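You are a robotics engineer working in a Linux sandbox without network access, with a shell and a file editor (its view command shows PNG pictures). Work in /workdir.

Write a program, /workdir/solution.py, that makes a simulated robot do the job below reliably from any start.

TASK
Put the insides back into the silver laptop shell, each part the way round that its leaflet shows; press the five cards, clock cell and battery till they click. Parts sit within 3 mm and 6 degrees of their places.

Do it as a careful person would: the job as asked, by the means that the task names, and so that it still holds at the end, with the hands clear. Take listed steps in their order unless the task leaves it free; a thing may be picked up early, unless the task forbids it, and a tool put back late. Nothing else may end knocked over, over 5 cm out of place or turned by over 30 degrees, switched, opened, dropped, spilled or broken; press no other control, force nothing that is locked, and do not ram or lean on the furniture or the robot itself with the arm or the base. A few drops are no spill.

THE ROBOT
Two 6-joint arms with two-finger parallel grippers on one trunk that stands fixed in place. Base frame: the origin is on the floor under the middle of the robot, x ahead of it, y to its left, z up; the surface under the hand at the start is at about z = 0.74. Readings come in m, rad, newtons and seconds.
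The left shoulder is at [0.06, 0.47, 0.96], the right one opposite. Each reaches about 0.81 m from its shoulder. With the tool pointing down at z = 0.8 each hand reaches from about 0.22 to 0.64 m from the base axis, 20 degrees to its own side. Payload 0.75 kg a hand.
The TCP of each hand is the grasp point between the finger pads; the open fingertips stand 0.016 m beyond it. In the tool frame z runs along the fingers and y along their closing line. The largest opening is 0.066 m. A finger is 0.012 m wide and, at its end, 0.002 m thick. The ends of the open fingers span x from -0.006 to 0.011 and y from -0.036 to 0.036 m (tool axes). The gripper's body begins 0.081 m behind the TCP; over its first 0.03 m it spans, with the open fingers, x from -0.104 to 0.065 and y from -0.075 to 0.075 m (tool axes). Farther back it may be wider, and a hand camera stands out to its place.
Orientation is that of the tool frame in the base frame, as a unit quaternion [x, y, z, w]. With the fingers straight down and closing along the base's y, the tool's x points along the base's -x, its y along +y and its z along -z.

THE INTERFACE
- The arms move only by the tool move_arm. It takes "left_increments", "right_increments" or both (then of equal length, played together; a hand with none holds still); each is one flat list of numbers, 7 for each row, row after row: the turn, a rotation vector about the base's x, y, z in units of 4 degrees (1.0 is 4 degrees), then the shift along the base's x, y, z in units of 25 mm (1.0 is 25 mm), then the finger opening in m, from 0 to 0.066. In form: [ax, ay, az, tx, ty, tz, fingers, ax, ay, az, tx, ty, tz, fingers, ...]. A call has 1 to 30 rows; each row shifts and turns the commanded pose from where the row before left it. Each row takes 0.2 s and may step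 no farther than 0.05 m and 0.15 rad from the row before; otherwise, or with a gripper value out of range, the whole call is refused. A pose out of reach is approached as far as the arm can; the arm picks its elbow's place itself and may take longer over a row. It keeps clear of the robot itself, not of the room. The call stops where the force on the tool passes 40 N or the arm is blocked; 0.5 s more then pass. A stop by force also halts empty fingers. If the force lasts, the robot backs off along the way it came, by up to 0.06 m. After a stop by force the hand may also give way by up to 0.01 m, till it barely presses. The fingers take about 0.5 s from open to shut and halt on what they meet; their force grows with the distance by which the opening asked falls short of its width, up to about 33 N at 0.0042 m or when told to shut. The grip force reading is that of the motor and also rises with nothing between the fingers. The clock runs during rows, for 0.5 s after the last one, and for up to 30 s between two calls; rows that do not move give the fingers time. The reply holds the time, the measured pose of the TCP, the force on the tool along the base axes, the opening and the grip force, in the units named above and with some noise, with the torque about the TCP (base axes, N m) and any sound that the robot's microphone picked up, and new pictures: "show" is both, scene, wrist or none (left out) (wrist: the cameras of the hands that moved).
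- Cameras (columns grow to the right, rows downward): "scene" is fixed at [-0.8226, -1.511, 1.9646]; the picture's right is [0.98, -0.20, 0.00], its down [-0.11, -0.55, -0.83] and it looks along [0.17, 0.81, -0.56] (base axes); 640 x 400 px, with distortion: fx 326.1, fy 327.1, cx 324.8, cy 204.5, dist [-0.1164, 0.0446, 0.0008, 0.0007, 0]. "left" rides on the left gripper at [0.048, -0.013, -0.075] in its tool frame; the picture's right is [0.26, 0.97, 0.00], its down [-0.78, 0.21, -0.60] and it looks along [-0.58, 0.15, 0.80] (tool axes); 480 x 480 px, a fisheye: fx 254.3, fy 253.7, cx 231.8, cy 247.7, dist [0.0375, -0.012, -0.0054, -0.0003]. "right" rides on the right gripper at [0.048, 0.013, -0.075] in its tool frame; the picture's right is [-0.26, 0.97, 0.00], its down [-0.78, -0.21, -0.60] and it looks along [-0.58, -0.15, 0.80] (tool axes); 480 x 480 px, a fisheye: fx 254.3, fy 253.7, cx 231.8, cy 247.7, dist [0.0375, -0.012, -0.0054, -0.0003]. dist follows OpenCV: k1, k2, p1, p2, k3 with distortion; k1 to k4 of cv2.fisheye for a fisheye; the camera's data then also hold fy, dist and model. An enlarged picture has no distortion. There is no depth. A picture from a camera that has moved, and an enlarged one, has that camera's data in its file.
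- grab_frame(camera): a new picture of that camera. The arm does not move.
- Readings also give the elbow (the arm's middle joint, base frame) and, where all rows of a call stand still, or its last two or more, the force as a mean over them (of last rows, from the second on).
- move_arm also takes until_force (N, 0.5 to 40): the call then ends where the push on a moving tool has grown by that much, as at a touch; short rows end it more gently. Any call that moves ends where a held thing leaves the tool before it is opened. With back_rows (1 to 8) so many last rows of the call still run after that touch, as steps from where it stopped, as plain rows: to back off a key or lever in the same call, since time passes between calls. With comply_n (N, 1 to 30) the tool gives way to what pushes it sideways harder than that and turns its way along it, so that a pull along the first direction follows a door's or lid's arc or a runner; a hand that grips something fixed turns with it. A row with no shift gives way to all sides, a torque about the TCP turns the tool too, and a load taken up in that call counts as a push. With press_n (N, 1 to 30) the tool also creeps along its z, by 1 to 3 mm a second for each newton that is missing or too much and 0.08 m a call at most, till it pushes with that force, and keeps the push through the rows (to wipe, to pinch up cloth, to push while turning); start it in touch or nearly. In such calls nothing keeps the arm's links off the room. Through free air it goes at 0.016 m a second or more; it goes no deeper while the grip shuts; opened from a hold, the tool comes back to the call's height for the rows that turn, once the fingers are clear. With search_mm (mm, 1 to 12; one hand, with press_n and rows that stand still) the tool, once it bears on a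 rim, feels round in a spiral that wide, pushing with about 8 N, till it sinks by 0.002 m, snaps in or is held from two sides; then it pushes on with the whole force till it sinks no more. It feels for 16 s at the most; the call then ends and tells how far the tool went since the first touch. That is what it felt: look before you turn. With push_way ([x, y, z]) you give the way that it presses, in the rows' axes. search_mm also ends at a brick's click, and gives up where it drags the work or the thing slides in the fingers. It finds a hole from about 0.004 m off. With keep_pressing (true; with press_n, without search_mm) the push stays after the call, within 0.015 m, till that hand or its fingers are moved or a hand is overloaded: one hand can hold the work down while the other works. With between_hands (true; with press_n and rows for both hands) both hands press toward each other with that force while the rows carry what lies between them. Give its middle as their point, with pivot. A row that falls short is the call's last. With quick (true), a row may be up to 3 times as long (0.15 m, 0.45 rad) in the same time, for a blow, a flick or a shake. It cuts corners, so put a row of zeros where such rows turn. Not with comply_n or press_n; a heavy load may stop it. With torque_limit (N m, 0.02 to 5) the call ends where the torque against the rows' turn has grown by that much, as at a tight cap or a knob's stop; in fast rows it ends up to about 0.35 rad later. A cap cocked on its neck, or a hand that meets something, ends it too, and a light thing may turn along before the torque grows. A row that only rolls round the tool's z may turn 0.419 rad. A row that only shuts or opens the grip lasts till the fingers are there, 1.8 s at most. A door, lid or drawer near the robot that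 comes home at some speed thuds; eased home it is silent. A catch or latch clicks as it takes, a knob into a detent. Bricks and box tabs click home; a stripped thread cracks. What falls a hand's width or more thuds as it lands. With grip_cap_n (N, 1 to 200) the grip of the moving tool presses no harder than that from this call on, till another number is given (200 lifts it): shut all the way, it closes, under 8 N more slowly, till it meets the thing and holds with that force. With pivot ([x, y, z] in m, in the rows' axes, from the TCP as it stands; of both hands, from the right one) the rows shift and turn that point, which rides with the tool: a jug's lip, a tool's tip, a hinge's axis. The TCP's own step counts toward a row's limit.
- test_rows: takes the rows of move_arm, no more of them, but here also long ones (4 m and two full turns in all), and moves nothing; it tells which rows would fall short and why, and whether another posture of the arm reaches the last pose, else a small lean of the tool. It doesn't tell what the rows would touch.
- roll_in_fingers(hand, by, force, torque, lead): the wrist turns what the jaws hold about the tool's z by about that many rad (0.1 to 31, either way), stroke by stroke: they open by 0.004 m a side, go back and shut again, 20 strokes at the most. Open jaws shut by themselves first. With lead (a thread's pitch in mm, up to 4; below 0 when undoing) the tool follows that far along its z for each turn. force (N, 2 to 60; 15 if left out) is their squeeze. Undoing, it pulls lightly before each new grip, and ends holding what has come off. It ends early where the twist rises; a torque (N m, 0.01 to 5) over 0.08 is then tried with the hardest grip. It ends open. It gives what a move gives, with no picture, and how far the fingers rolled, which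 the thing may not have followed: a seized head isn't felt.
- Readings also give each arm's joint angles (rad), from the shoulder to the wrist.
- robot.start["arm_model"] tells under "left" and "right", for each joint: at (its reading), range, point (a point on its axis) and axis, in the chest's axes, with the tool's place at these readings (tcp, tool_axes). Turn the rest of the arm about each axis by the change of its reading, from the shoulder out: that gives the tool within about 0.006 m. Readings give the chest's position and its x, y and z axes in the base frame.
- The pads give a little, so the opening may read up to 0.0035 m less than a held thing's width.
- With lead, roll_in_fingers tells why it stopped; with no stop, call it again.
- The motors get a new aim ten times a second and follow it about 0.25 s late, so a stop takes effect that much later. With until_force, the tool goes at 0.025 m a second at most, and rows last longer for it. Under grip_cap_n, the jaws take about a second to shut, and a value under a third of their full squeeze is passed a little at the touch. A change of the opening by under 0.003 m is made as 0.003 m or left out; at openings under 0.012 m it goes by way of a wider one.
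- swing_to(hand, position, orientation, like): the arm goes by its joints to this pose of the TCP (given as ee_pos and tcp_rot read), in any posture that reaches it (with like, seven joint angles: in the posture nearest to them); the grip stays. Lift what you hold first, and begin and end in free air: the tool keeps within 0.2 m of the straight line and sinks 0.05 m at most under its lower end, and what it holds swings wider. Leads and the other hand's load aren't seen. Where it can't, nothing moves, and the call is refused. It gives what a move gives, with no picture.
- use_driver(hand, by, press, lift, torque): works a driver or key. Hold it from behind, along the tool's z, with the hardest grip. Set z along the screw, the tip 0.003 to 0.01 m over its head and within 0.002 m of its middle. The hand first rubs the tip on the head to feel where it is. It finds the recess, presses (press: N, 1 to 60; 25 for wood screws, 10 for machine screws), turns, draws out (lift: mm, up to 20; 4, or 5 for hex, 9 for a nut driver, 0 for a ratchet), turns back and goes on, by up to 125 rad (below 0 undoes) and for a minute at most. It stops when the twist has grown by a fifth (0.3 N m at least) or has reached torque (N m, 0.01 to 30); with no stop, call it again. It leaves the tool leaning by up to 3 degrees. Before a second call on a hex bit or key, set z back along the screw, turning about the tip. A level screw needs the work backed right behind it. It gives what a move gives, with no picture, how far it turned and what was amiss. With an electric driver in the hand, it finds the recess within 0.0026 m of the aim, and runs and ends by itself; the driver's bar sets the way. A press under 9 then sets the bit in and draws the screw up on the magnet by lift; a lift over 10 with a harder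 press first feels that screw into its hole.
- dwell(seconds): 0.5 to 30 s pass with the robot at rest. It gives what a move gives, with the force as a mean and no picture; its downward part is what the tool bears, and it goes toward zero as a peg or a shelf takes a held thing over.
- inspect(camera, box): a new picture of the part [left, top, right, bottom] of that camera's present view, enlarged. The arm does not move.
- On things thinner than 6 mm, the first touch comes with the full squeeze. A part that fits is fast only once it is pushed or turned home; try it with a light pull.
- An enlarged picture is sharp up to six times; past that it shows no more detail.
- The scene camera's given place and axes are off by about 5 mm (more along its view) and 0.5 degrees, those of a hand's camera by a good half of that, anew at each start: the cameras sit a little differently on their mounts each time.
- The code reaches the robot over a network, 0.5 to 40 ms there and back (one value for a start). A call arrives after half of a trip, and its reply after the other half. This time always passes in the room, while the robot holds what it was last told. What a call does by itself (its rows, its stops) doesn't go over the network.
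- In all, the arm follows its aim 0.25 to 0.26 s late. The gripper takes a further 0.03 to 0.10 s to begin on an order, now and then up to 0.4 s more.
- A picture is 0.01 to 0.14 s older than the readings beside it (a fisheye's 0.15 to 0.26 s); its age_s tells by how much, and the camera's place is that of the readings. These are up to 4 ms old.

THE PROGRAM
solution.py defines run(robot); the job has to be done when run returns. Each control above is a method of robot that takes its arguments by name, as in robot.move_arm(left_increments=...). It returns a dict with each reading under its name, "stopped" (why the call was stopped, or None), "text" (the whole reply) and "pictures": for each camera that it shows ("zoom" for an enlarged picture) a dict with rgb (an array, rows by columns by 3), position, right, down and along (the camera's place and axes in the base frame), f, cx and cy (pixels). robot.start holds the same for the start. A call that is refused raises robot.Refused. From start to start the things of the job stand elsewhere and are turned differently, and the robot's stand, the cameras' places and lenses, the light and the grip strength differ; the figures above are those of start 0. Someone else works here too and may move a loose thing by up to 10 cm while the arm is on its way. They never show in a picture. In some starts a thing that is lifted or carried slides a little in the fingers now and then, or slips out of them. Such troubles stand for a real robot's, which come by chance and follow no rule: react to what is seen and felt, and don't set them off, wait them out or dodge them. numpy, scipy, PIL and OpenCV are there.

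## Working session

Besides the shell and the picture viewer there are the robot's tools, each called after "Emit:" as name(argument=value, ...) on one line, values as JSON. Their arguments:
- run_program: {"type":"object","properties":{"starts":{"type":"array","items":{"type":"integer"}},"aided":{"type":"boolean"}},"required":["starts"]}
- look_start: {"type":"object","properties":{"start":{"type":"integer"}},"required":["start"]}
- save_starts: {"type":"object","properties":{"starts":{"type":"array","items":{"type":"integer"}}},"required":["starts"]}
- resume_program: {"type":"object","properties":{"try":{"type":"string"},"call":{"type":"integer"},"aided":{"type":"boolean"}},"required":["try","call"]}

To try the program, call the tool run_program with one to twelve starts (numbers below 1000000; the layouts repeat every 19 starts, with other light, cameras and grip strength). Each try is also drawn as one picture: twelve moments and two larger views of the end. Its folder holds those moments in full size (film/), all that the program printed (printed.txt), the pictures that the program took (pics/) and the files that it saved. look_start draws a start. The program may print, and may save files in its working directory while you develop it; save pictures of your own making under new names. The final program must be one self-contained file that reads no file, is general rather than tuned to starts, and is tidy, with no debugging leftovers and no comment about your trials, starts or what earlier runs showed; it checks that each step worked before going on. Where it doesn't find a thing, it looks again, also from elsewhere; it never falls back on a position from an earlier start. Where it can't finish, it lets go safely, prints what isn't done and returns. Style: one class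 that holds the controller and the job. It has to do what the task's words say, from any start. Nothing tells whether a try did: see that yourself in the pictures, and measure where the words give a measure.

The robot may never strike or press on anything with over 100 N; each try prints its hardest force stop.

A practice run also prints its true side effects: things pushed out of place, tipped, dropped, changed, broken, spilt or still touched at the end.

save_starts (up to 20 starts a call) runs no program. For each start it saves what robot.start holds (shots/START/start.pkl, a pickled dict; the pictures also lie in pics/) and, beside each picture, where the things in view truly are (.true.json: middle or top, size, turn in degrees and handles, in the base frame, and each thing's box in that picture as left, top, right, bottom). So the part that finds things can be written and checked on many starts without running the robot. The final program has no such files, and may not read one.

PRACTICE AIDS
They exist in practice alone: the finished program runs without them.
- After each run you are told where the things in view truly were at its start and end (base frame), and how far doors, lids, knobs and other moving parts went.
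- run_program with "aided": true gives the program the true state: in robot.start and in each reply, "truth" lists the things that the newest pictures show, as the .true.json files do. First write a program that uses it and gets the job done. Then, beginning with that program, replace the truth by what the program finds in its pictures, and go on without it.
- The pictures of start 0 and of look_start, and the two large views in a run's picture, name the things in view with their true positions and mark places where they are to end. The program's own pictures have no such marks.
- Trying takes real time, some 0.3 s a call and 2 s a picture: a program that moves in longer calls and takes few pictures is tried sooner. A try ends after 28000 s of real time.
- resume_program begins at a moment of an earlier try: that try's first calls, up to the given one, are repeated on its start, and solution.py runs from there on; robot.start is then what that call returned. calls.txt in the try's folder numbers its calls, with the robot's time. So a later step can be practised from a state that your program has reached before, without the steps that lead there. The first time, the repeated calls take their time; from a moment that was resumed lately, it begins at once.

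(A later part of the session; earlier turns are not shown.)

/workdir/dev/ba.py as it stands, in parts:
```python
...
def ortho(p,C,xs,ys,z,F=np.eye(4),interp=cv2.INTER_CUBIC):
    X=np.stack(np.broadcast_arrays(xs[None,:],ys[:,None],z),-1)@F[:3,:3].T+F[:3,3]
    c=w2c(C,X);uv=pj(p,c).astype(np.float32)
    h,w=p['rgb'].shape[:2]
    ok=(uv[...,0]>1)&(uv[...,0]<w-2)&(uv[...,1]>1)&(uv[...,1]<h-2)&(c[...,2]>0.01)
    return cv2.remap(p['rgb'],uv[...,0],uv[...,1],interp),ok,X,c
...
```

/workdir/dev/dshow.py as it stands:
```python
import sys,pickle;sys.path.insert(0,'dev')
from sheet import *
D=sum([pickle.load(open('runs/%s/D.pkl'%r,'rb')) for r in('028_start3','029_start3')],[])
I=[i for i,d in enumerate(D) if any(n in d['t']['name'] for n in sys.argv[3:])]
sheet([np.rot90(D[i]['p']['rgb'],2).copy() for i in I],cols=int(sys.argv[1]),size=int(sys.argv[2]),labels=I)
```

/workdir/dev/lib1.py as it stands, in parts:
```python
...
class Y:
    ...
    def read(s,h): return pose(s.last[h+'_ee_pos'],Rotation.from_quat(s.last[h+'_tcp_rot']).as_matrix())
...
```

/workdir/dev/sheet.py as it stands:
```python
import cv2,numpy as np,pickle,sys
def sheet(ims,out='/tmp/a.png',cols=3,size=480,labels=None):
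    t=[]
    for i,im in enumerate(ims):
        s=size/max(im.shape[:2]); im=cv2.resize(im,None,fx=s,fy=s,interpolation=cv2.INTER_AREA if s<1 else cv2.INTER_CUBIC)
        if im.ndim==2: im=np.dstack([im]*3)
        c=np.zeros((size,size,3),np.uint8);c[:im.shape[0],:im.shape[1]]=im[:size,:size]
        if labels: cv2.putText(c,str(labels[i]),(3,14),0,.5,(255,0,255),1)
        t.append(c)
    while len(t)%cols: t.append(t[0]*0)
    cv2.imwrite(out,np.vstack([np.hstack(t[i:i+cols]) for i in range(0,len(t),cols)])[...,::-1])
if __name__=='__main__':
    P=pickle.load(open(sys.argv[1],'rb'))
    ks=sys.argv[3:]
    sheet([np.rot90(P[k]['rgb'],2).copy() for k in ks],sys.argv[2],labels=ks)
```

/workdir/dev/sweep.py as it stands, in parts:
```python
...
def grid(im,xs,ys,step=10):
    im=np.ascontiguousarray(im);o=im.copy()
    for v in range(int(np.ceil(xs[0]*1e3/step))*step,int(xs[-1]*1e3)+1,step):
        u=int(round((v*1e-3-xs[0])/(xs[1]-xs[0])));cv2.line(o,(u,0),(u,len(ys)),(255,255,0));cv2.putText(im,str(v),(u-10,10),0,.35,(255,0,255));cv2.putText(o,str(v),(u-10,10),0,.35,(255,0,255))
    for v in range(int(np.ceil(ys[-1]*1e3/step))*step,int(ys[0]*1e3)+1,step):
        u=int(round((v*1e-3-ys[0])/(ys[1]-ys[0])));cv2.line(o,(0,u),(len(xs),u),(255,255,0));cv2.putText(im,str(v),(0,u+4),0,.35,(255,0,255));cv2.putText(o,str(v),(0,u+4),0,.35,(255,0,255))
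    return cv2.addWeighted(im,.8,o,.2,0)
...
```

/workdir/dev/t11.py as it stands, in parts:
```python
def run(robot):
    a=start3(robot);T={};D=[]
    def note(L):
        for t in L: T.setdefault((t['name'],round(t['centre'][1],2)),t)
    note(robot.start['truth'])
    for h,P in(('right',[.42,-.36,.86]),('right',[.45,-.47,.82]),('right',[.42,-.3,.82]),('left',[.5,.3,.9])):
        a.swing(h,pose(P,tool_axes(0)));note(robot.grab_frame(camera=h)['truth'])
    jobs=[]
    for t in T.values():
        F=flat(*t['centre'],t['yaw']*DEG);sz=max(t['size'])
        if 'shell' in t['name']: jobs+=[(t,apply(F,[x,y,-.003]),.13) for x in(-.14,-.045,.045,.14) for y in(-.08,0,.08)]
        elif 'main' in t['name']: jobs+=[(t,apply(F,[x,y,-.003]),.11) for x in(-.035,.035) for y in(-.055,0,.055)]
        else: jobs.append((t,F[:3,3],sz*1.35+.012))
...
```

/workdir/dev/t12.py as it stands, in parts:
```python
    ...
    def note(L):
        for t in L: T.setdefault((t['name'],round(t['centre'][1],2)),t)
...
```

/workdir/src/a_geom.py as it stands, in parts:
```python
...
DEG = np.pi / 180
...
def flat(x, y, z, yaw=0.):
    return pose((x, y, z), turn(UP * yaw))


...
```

Emit:
run_program(starts=[3], aided=true)

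```text
start 3: the program ran to its end; ended at 23 s after 14 calls; force stops 0; side effects: none; picture: runs/029_start3/film.png
truly, at the start (base frame, m): silver laptop shell middle [0.363, 0.001, 0.749], turned -93.0 degrees; blue main board middle [0.299, 0.289, 0.748], turned -90.0 degrees; black blower middle [0.259, 0.488, 0.745], turned -36.0 degrees; disk caddy middle [0.384, 0.432, 0.745], turned -99.0 degrees; slim disc drive middle [0.294, -0.334, 0.747], turned -104.0 degrees; card reader middle [0.273, -0.478, 0.744], turned 129.0 degrees; small port board middle [0.638, -0.456, 0.744], turned 59.0 degrees; yellow charging jack middle [0.307, -0.228, 0.747], turned -102.0 degrees; small speaker middle [0.654, 0.263, 0.746], turned 102.0 degrees; left lid hinge middle [0.563, 0.481, 0.766], turned 0.0 degrees; small speaker middle [0.535, -0.172, 0.746], turned -170.0 degrees; right lid hinge middle [0.688, 0.348, 0.766], turned -163.0 degrees; copper heat pipe middle [0.489, 0.28, 0.746], turned -97.0 degrees; dual core chip middle [0.531, -0.464, 0.755], turned -2.0 degrees; long battery block middle [0.558, 0.025, 0.749], turned -79.0 degrees; memory card middle [0.538, -0.268, 0.754], turned -92.0 degrees
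truly, at the end (base frame, m): silver laptop shell middle [0.363, 0.001, 0.749], turned -93.0 degrees; blue main board middle [0.299, 0.289, 0.748], turned -90.0 degrees; black blower middle [0.259, 0.488, 0.745], turned -36.0 degrees; disk caddy middle [0.384, 0.432, 0.745], turned -99.0 degrees; slim disc drive middle [0.294, -0.334, 0.747], turned -104.0 degrees; card reader middle [0.273, -0.478, 0.744], turned 129.0 degrees; small port board middle [0.638, -0.456, 0.744], turned 59.0 degrees; yellow charging jack middle [0.307, -0.228, 0.747], turned -102.0 degrees; small speaker middle [0.654, 0.263, 0.746], turned 102.0 degrees; left lid hinge middle [0.563, 0.481, 0.766], turned 0.0 degrees; small speaker middle [0.535, -0.172, 0.746], turned -170.0 degrees; right lid hinge middle [0.688, 0.348, 0.766], turned -163.0 degrees; copper heat pipe middle [0.489, 0.28, 0.746], turned -97.0 degrees; dual core chip middle [0.531, -0.464, 0.755], turned -2.0 degrees; long battery block middle [0.558, 0.025, 0.749], turned -79.0 degrees; memory card middle [0.538, -0.268, 0.754], turned -92.0 degrees
memory card [0.03, 0.068, 0.003] [0.753, 0.756] -92.0 [0.538, -0.268, 0.754]
```

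```bash
cd /workdir; python3 - <<'E'
s=open('dev/t11.py').read()
i=s.index("    note(robot.start");j=s.index("    jobs=[]")
s=s[:i]+"""    for n,x,y,yaw,sz in(('memory card',.536,-.333,88,.068),('storage',.533,-.398,-92,.05),('radio',.448,-.265,-92,.04),('modem',.446,-.33,88,.036),('cell',.443,-.395,0,.03),('pad',.49,-.365,-92,.25)):
        T[n]=dict(name=n,centre=[x,y,.754],yaw=yaw,size=[sz],foot_top_z=[.753,.756])
"""+s[j:]
open('dev/t12.py','w').write(s)
E
cat src/a_geom.py src/m_motion.py dev/lib2.py dev/t12.py > solution.py; sed -i 's/029_start3/030_start3/' dev/dshow.py
```

```text
(no output)
```

Emit:
run_program(starts=[3])

```text
start 3: the program ran to its end; ended at 102 s after 54 calls; force stops 0; side effects: none; picture: runs/030_start3/film.png
truly, at the start (base frame, m): silver laptop shell middle [0.363, 0.001, 0.749], turned -93.0 degrees; blue main board middle [0.299, 0.289, 0.748], turned -90.0 degrees; black blower middle [0.259, 0.488, 0.745], turned -36.0 degrees; disk caddy middle [0.384, 0.432, 0.745], turned -99.0 degrees; slim disc drive middle [0.294, -0.334, 0.747], turned -104.0 degrees; card reader middle [0.273, -0.478, 0.744], turned 129.0 degrees; small port board middle [0.638, -0.456, 0.744], turned 59.0 degrees; yellow charging jack middle [0.307, -0.228, 0.747], turned -102.0 degrees; small speaker middle [0.654, 0.263, 0.746], turned 102.0 degrees; left lid hinge middle [0.563, 0.481, 0.766], turned 0.0 degrees; small speaker middle [0.535, -0.172, 0.746], turned -170.0 degrees; right lid hinge middle [0.688, 0.348, 0.766], turned -163.0 degrees; copper heat pipe middle [0.489, 0.28, 0.746], turned -97.0 degrees; dual core chip middle [0.531, -0.464, 0.755], turned -2.0 degrees; long battery block middle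 [0.558, 0.025, 0.749], turned -79.0 degrees; memory card middle [0.538, -0.268, 0.754], turned -92.0 degrees
truly, at the end (base frame, m): silver laptop shell middle [0.363, 0.001, 0.749], turned -93.0 degrees; blue main board middle [0.299, 0.289, 0.748], turned -90.0 degrees; black blower middle [0.259, 0.488, 0.745], turned -36.0 degrees; disk caddy middle [0.384, 0.432, 0.745], turned -99.0 degrees; slim disc drive middle [0.294, -0.334, 0.747], turned -104.0 degrees; card reader middle [0.273, -0.478, 0.744], turned 129.0 degrees; small port board middle [0.638, -0.456, 0.744], turned 59.0 degrees; yellow charging jack middle [0.307, -0.228, 0.747], turned -102.0 degrees; small speaker middle [0.654, 0.263, 0.746], turned 102.0 degrees; left lid hinge middle [0.563, 0.481, 0.766], turned 0.0 degrees; small speaker middle [0.535, -0.172, 0.746], turned -170.0 degrees; right lid hinge middle [0.688, 0.348, 0.766], turned -163.0 degrees; copper heat pipe middle [0.489, 0.28, 0.746], turned -97.0 degrees; dual core chip middle [0.531, -0.464, 0.755], turned -2.0 degrees; long battery block middle [0.558, 0.025, 0.749], turned -79.0 degrees; memory card middle [0.538, -0.268, 0.754], turned -92.0 degrees
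memory card [0.068] [0.753, 0.756] 88
storage [0.05] [0.753, 0.756] -92
radio [0.04] [0.753, 0.756] -92
modem [0.036] [0.753, 0.756] 88
cell [0.03] [0.753, 0.756] 0
pad [0.25] [0.753, 0.756] -92
```

```bash
cd /workdir; python3 dev/dshow.py 6 300 storage radio modem cell chip memory
```

```text
(no output)
```

View /tmp/a.png

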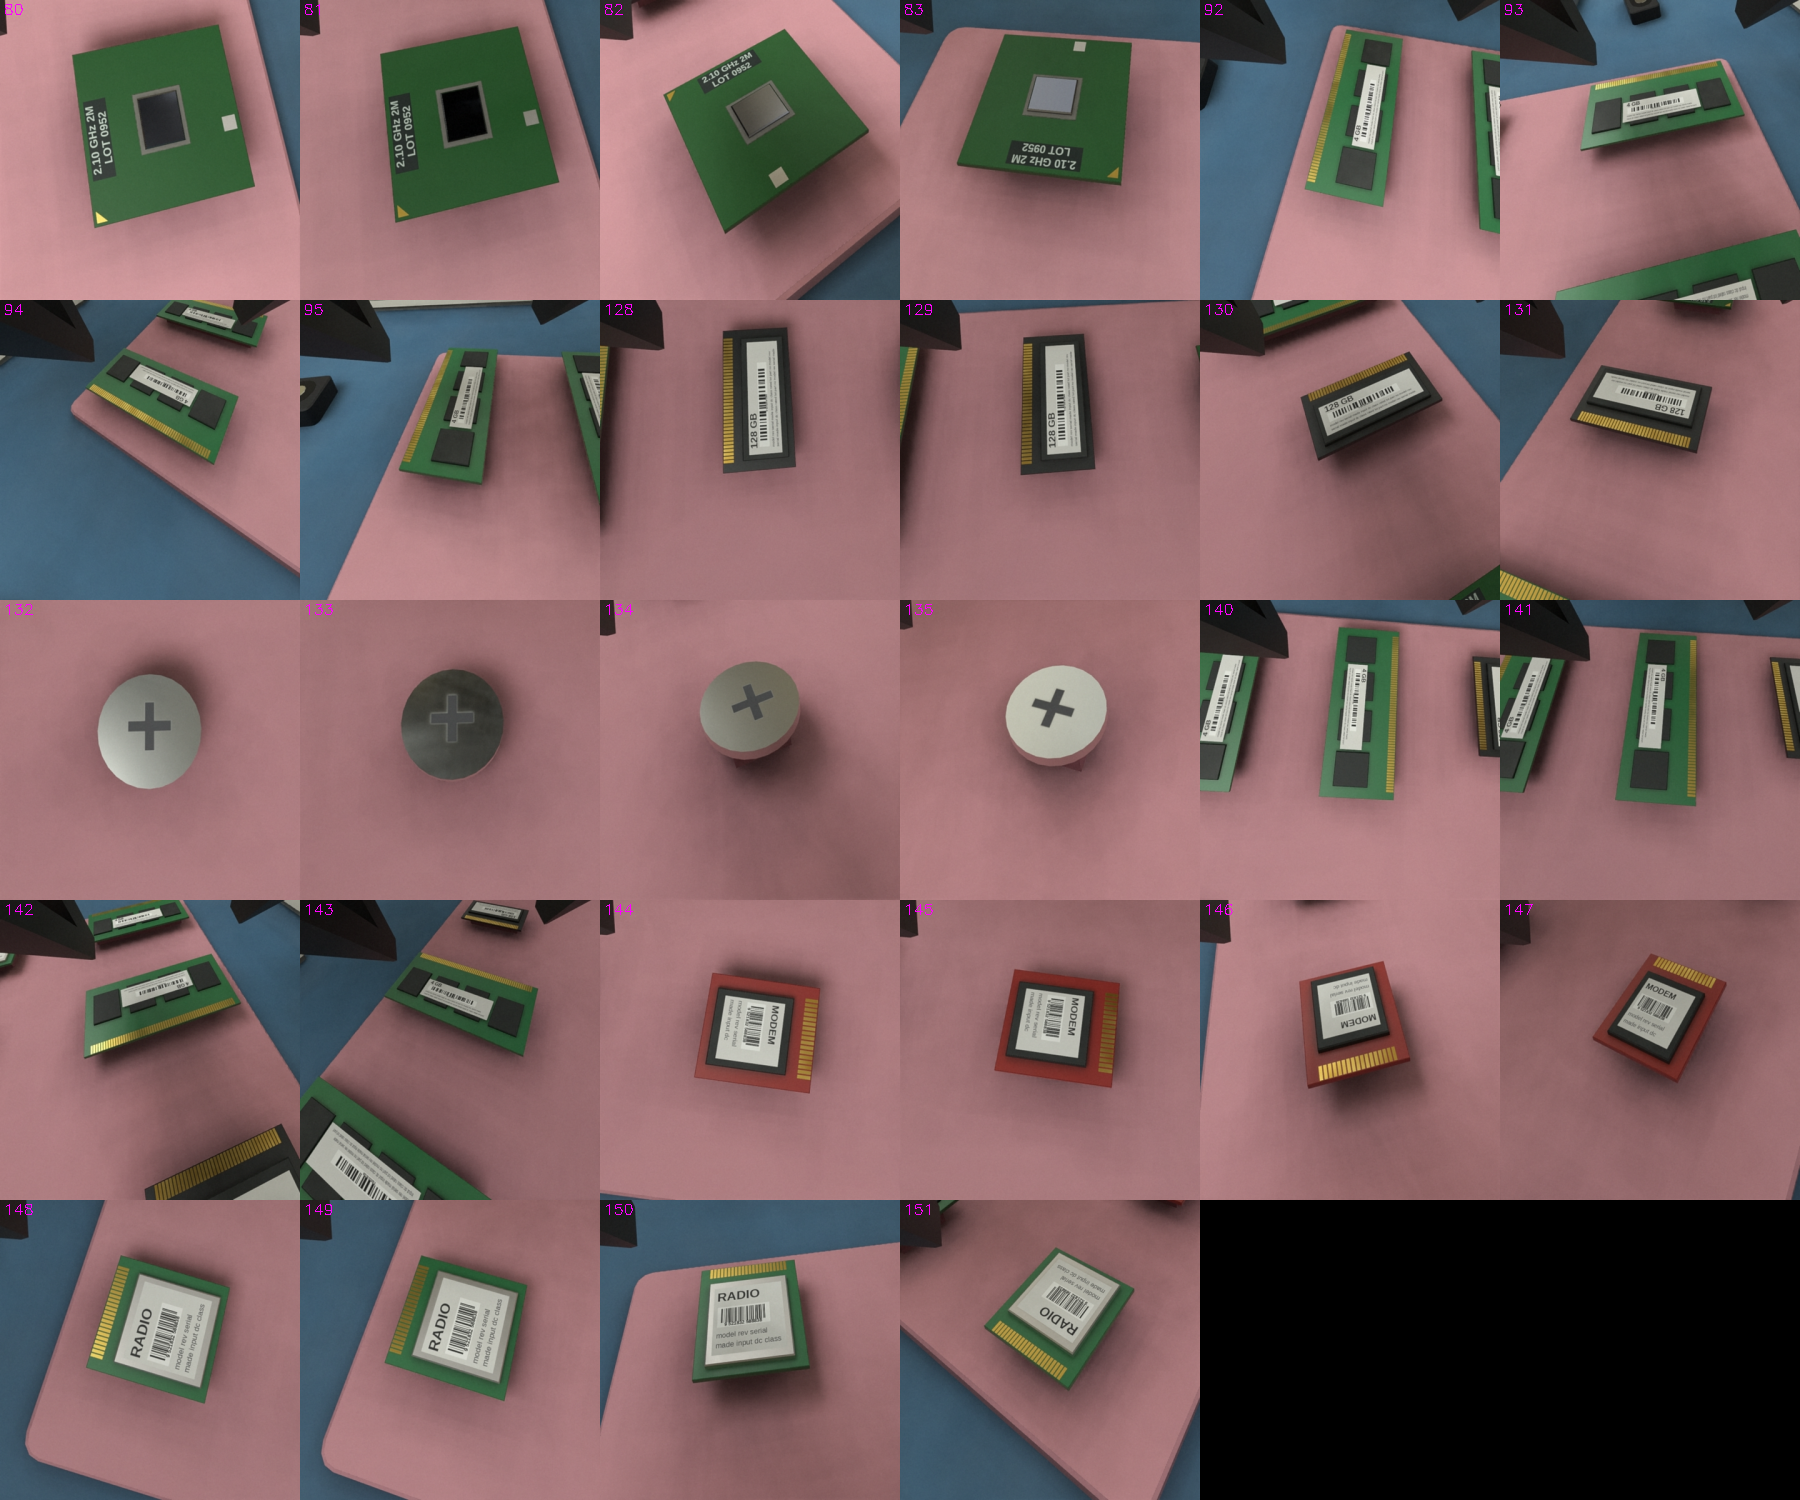

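```bash
cd /workdir; cat > dev/dortho.py <<'E'
import sys,pickle;sys.path.insert(0,'dev')
from sweep import *
from sheet import sheet
exec(open('src/a_geom.py').read())
D=sum([pickle.load(open('runs/%s/D.pkl'%r,'rb')) for r in('028_start3','030_start3')],[])
def top(i,z,half,step,n=500,c=(0,0)):
    d=D[i];t=d['t'];F=flat(*t['centre'][:2],t['foot_top_z'][0],t['yaw']*DEG)
    xs=np.linspace(-half,half,n)*1e-3;im=ortho(d['p'],d['C'],xs+c[0]*1e-3,xs[::-1]+c[1]*1e-3,z*1e-3,F)[0]
    return grid(im,xs+c[0]*1e-3,xs[::-1]+c[1]*1e-3,step)
if __name__=='__main__':
    A=[eval(a) for a in sys.argv[3:]]
    sheet([top(*a[:4],int(sys.argv[2]),*a[4:]) for a in A],cols=int(sys.argv[1]),size=int(sys.argv[2]))
E
python3 dev/dortho.py 3 500 80,1.5,25,5 92,1.5,42,5 128,1.5,30,5 132,3,15,5 144,1.5,20,5 148,1.5,22,5; cp /tmp/a.png /tmp/b.png; python3 dev/dshow.py 8 240 blower reader port jack speaker hinge pipe battery caddy drive
```

```text
(no output)
```

View /tmp/b.png

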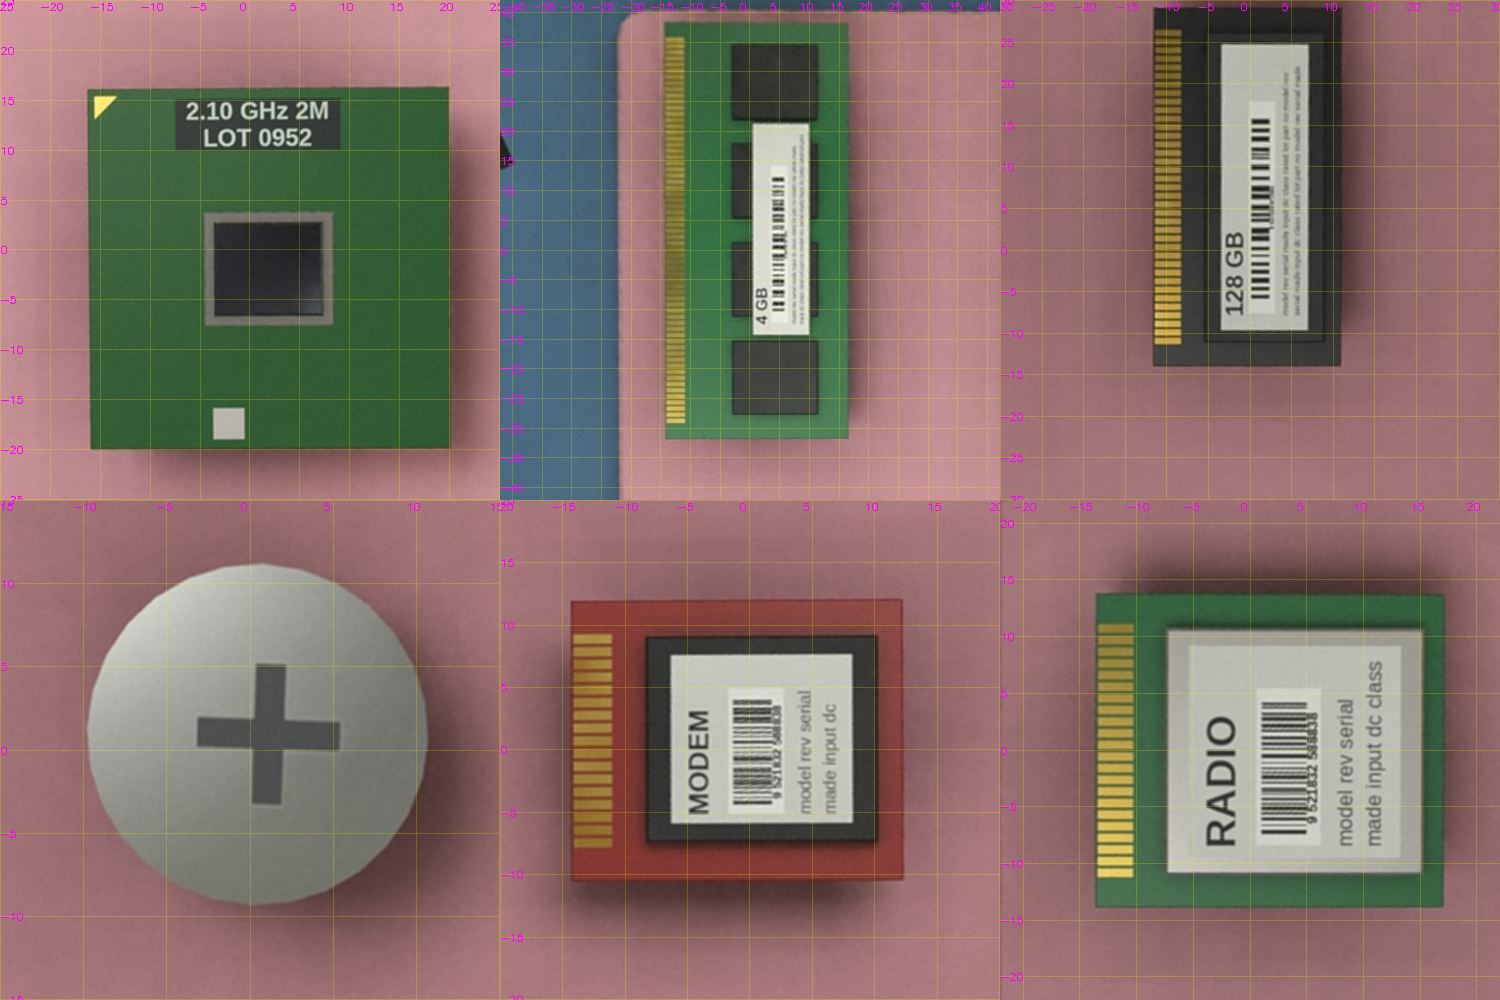

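View /tmp/a.png

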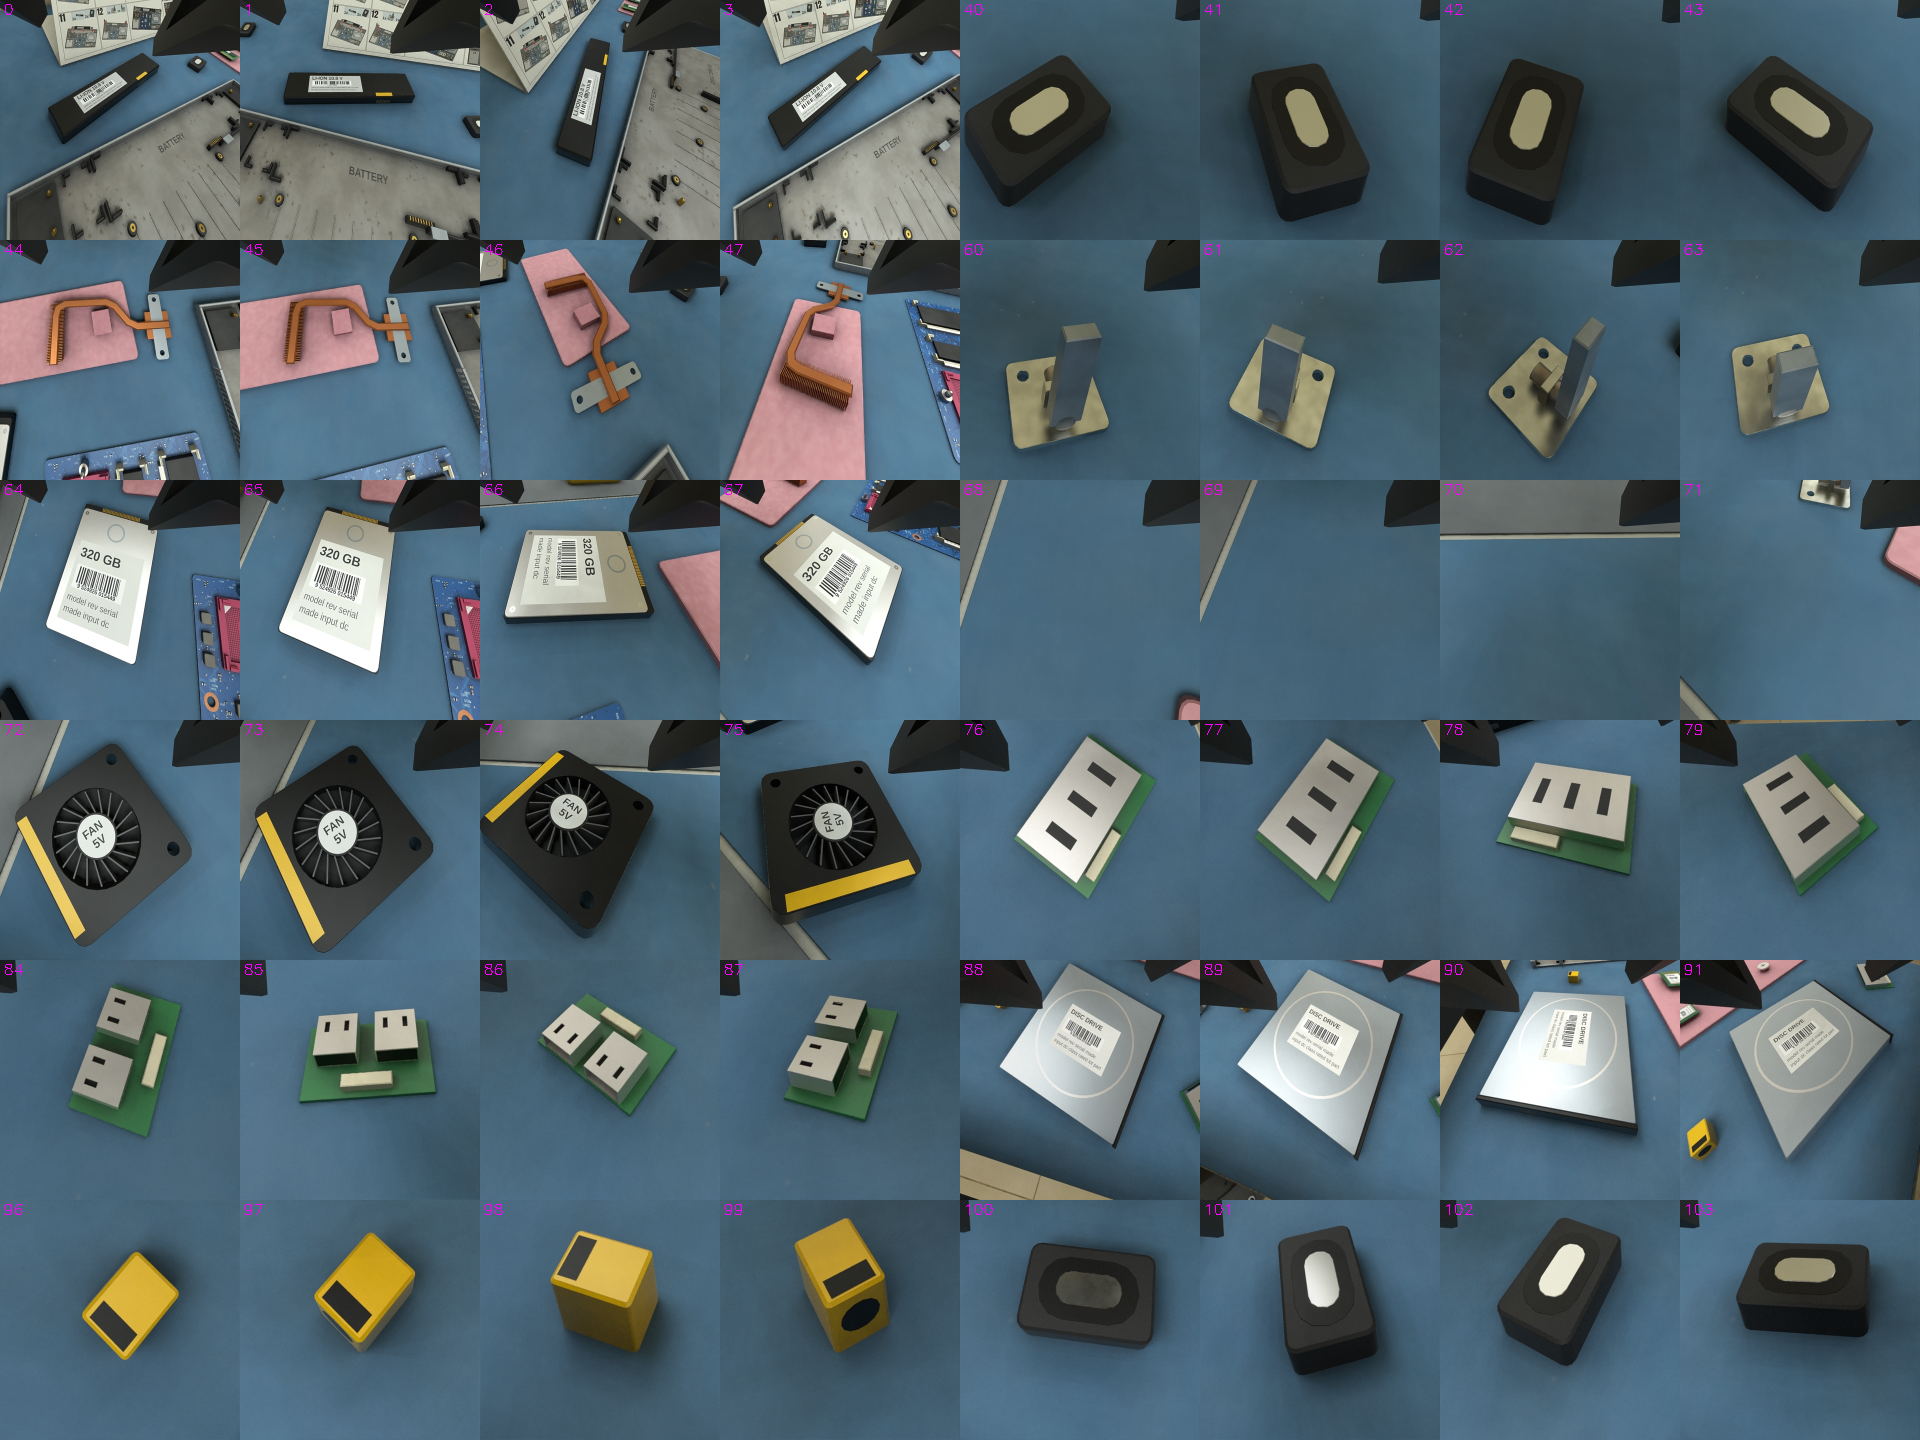

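```bash
cd /workdir; python3 dev/dortho.py 4 480 72,10,38,5 76,7,38,5 84,1.5,28,5 96,15,14,2 100,12,26,5 63,2,30,5 64,9.5,58,10 88,13,75,10 "44,16,48,10,(-32,0)" "44,8,48,10,(40,0)" "1,18,60,10,(-50,0)" "1,18,60,10,(50,0)"; cp /tmp/a.png /tmp/b.png; python3 -c "
import sys;sys.path.insert(0,'dev')
from dortho import *
P=pickle.load(open('runs/007_start0/P.pkl','rb'))
sheet([np.rot90(p['rgb'],2).copy() for p in [D[62]['p'],P['hl_a'],P['hl_b'],P['hr_a'],P['hr_b'],P['pipe_a'],P['pipe_b'],D[47]['p']]],cols=4,size=480)"
```

```text
(no output)
```

View /tmp/b.png

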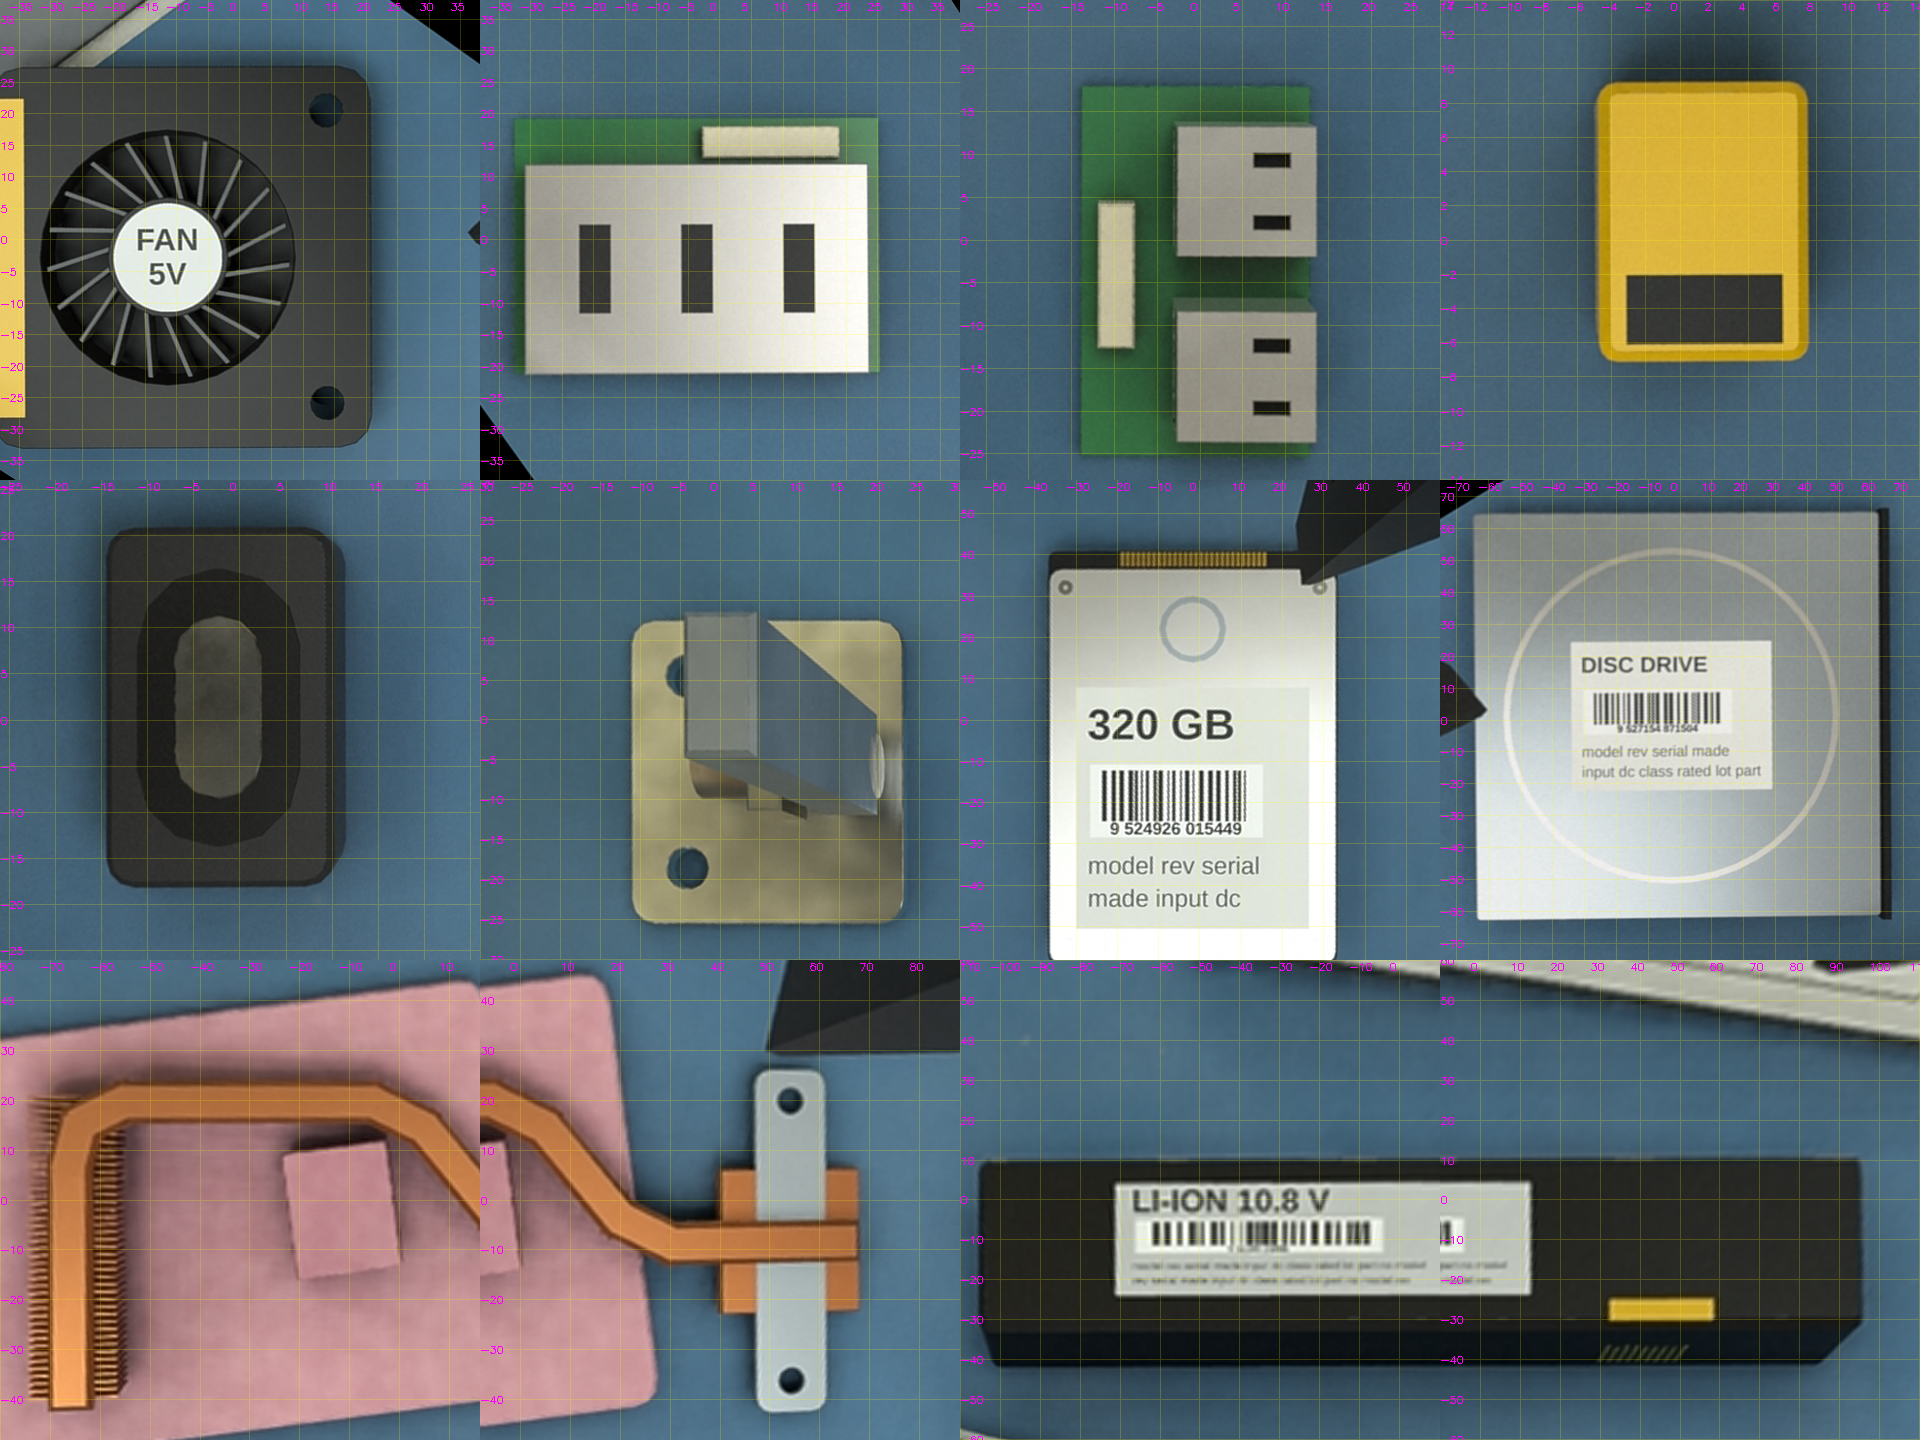

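View /tmp/a.png

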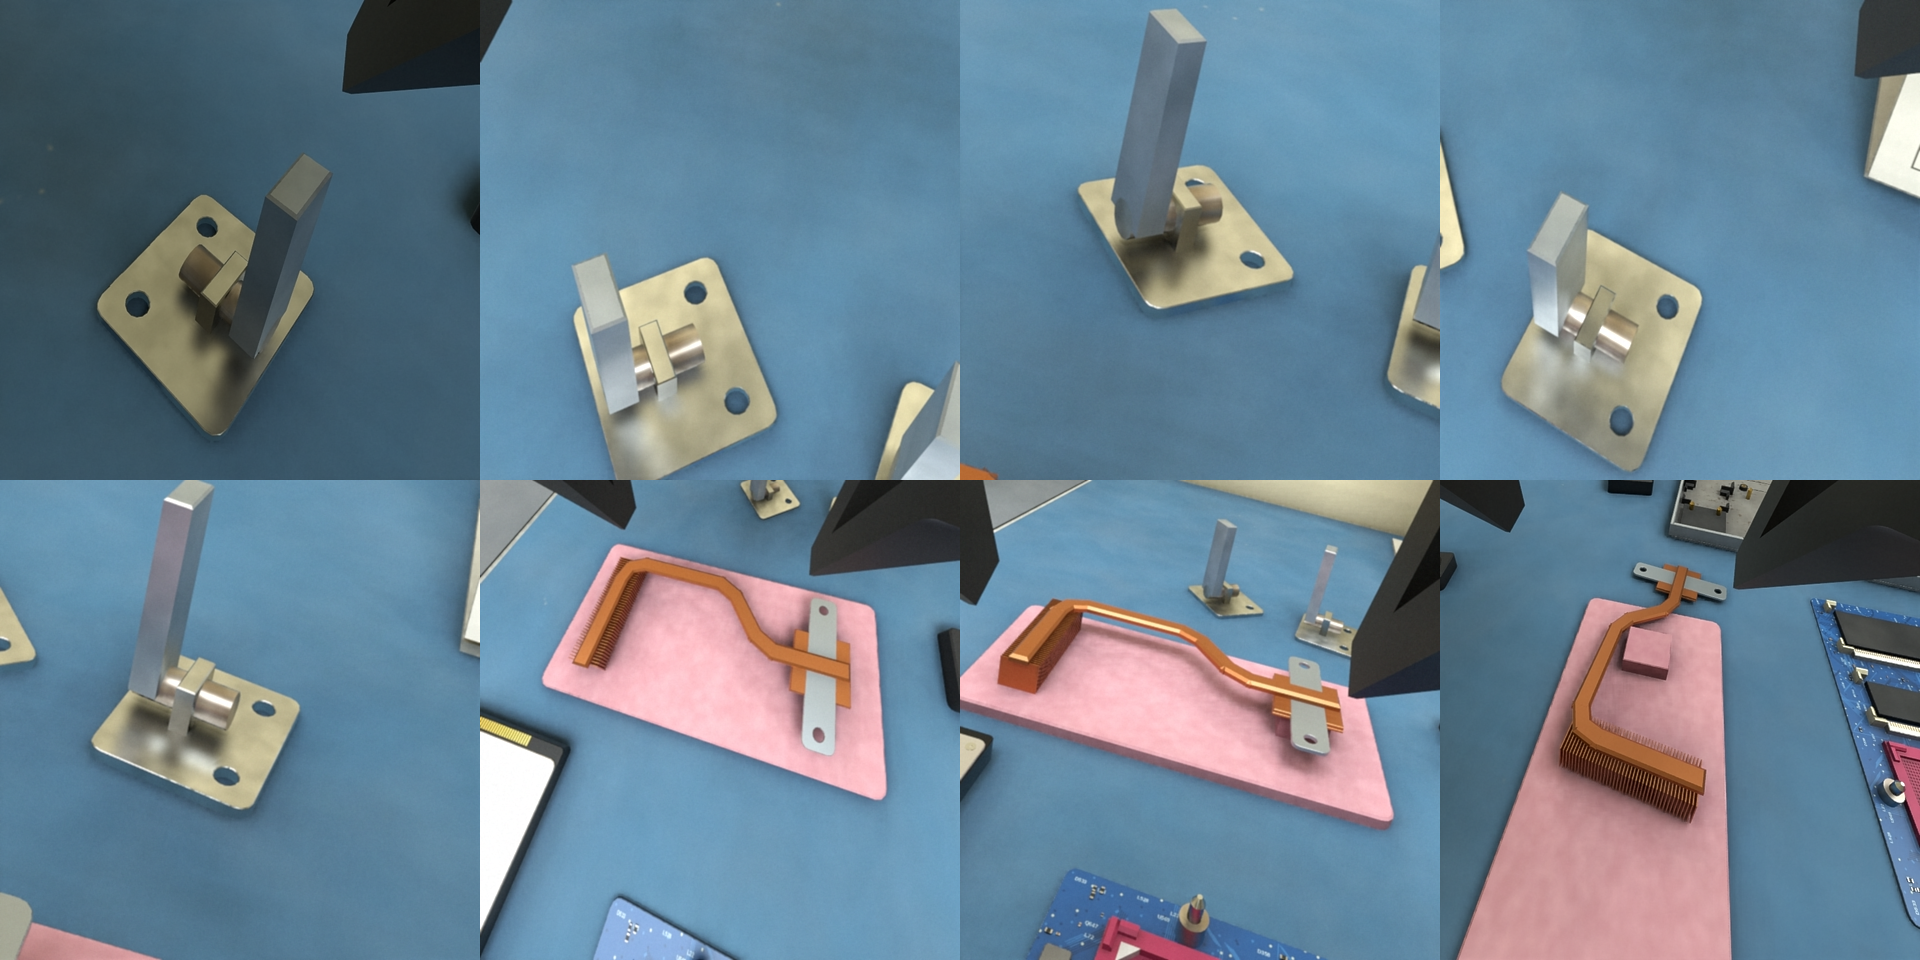

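```bash
cd /workdir; cat > /tmp/x.py <<'E'
import pickle,cv2,numpy as np
P=pickle.load(open('dev/fingers.pkl','rb'))[-5:]
o=[]
for g,p in (P[0],P[2]):
    im=cv2.resize((255*(p['rgb']/255)**.6).astype(np.uint8)[160:],None,fx=2,fy=2,interpolation=cv2.INTER_CUBIC)
    for u in range(0,480,20):
        cv2.putText(im,str(u),(2*u-10,10),0,.35,(255,0,0))
        for v in range(160,480,20): cv2.circle(im,(2*u,2*v-320),1,(255,255,0),-1);cv2.putText(im,str(v),(0,2*v-316),0,.35,(255,0,0))
    o.append(im);print(g)
cv2.imwrite('/tmp/a.png',np.hstack(o)[...,::-1])
E
python3 /tmp/x.py
```

```text
0.066
0.0251
```

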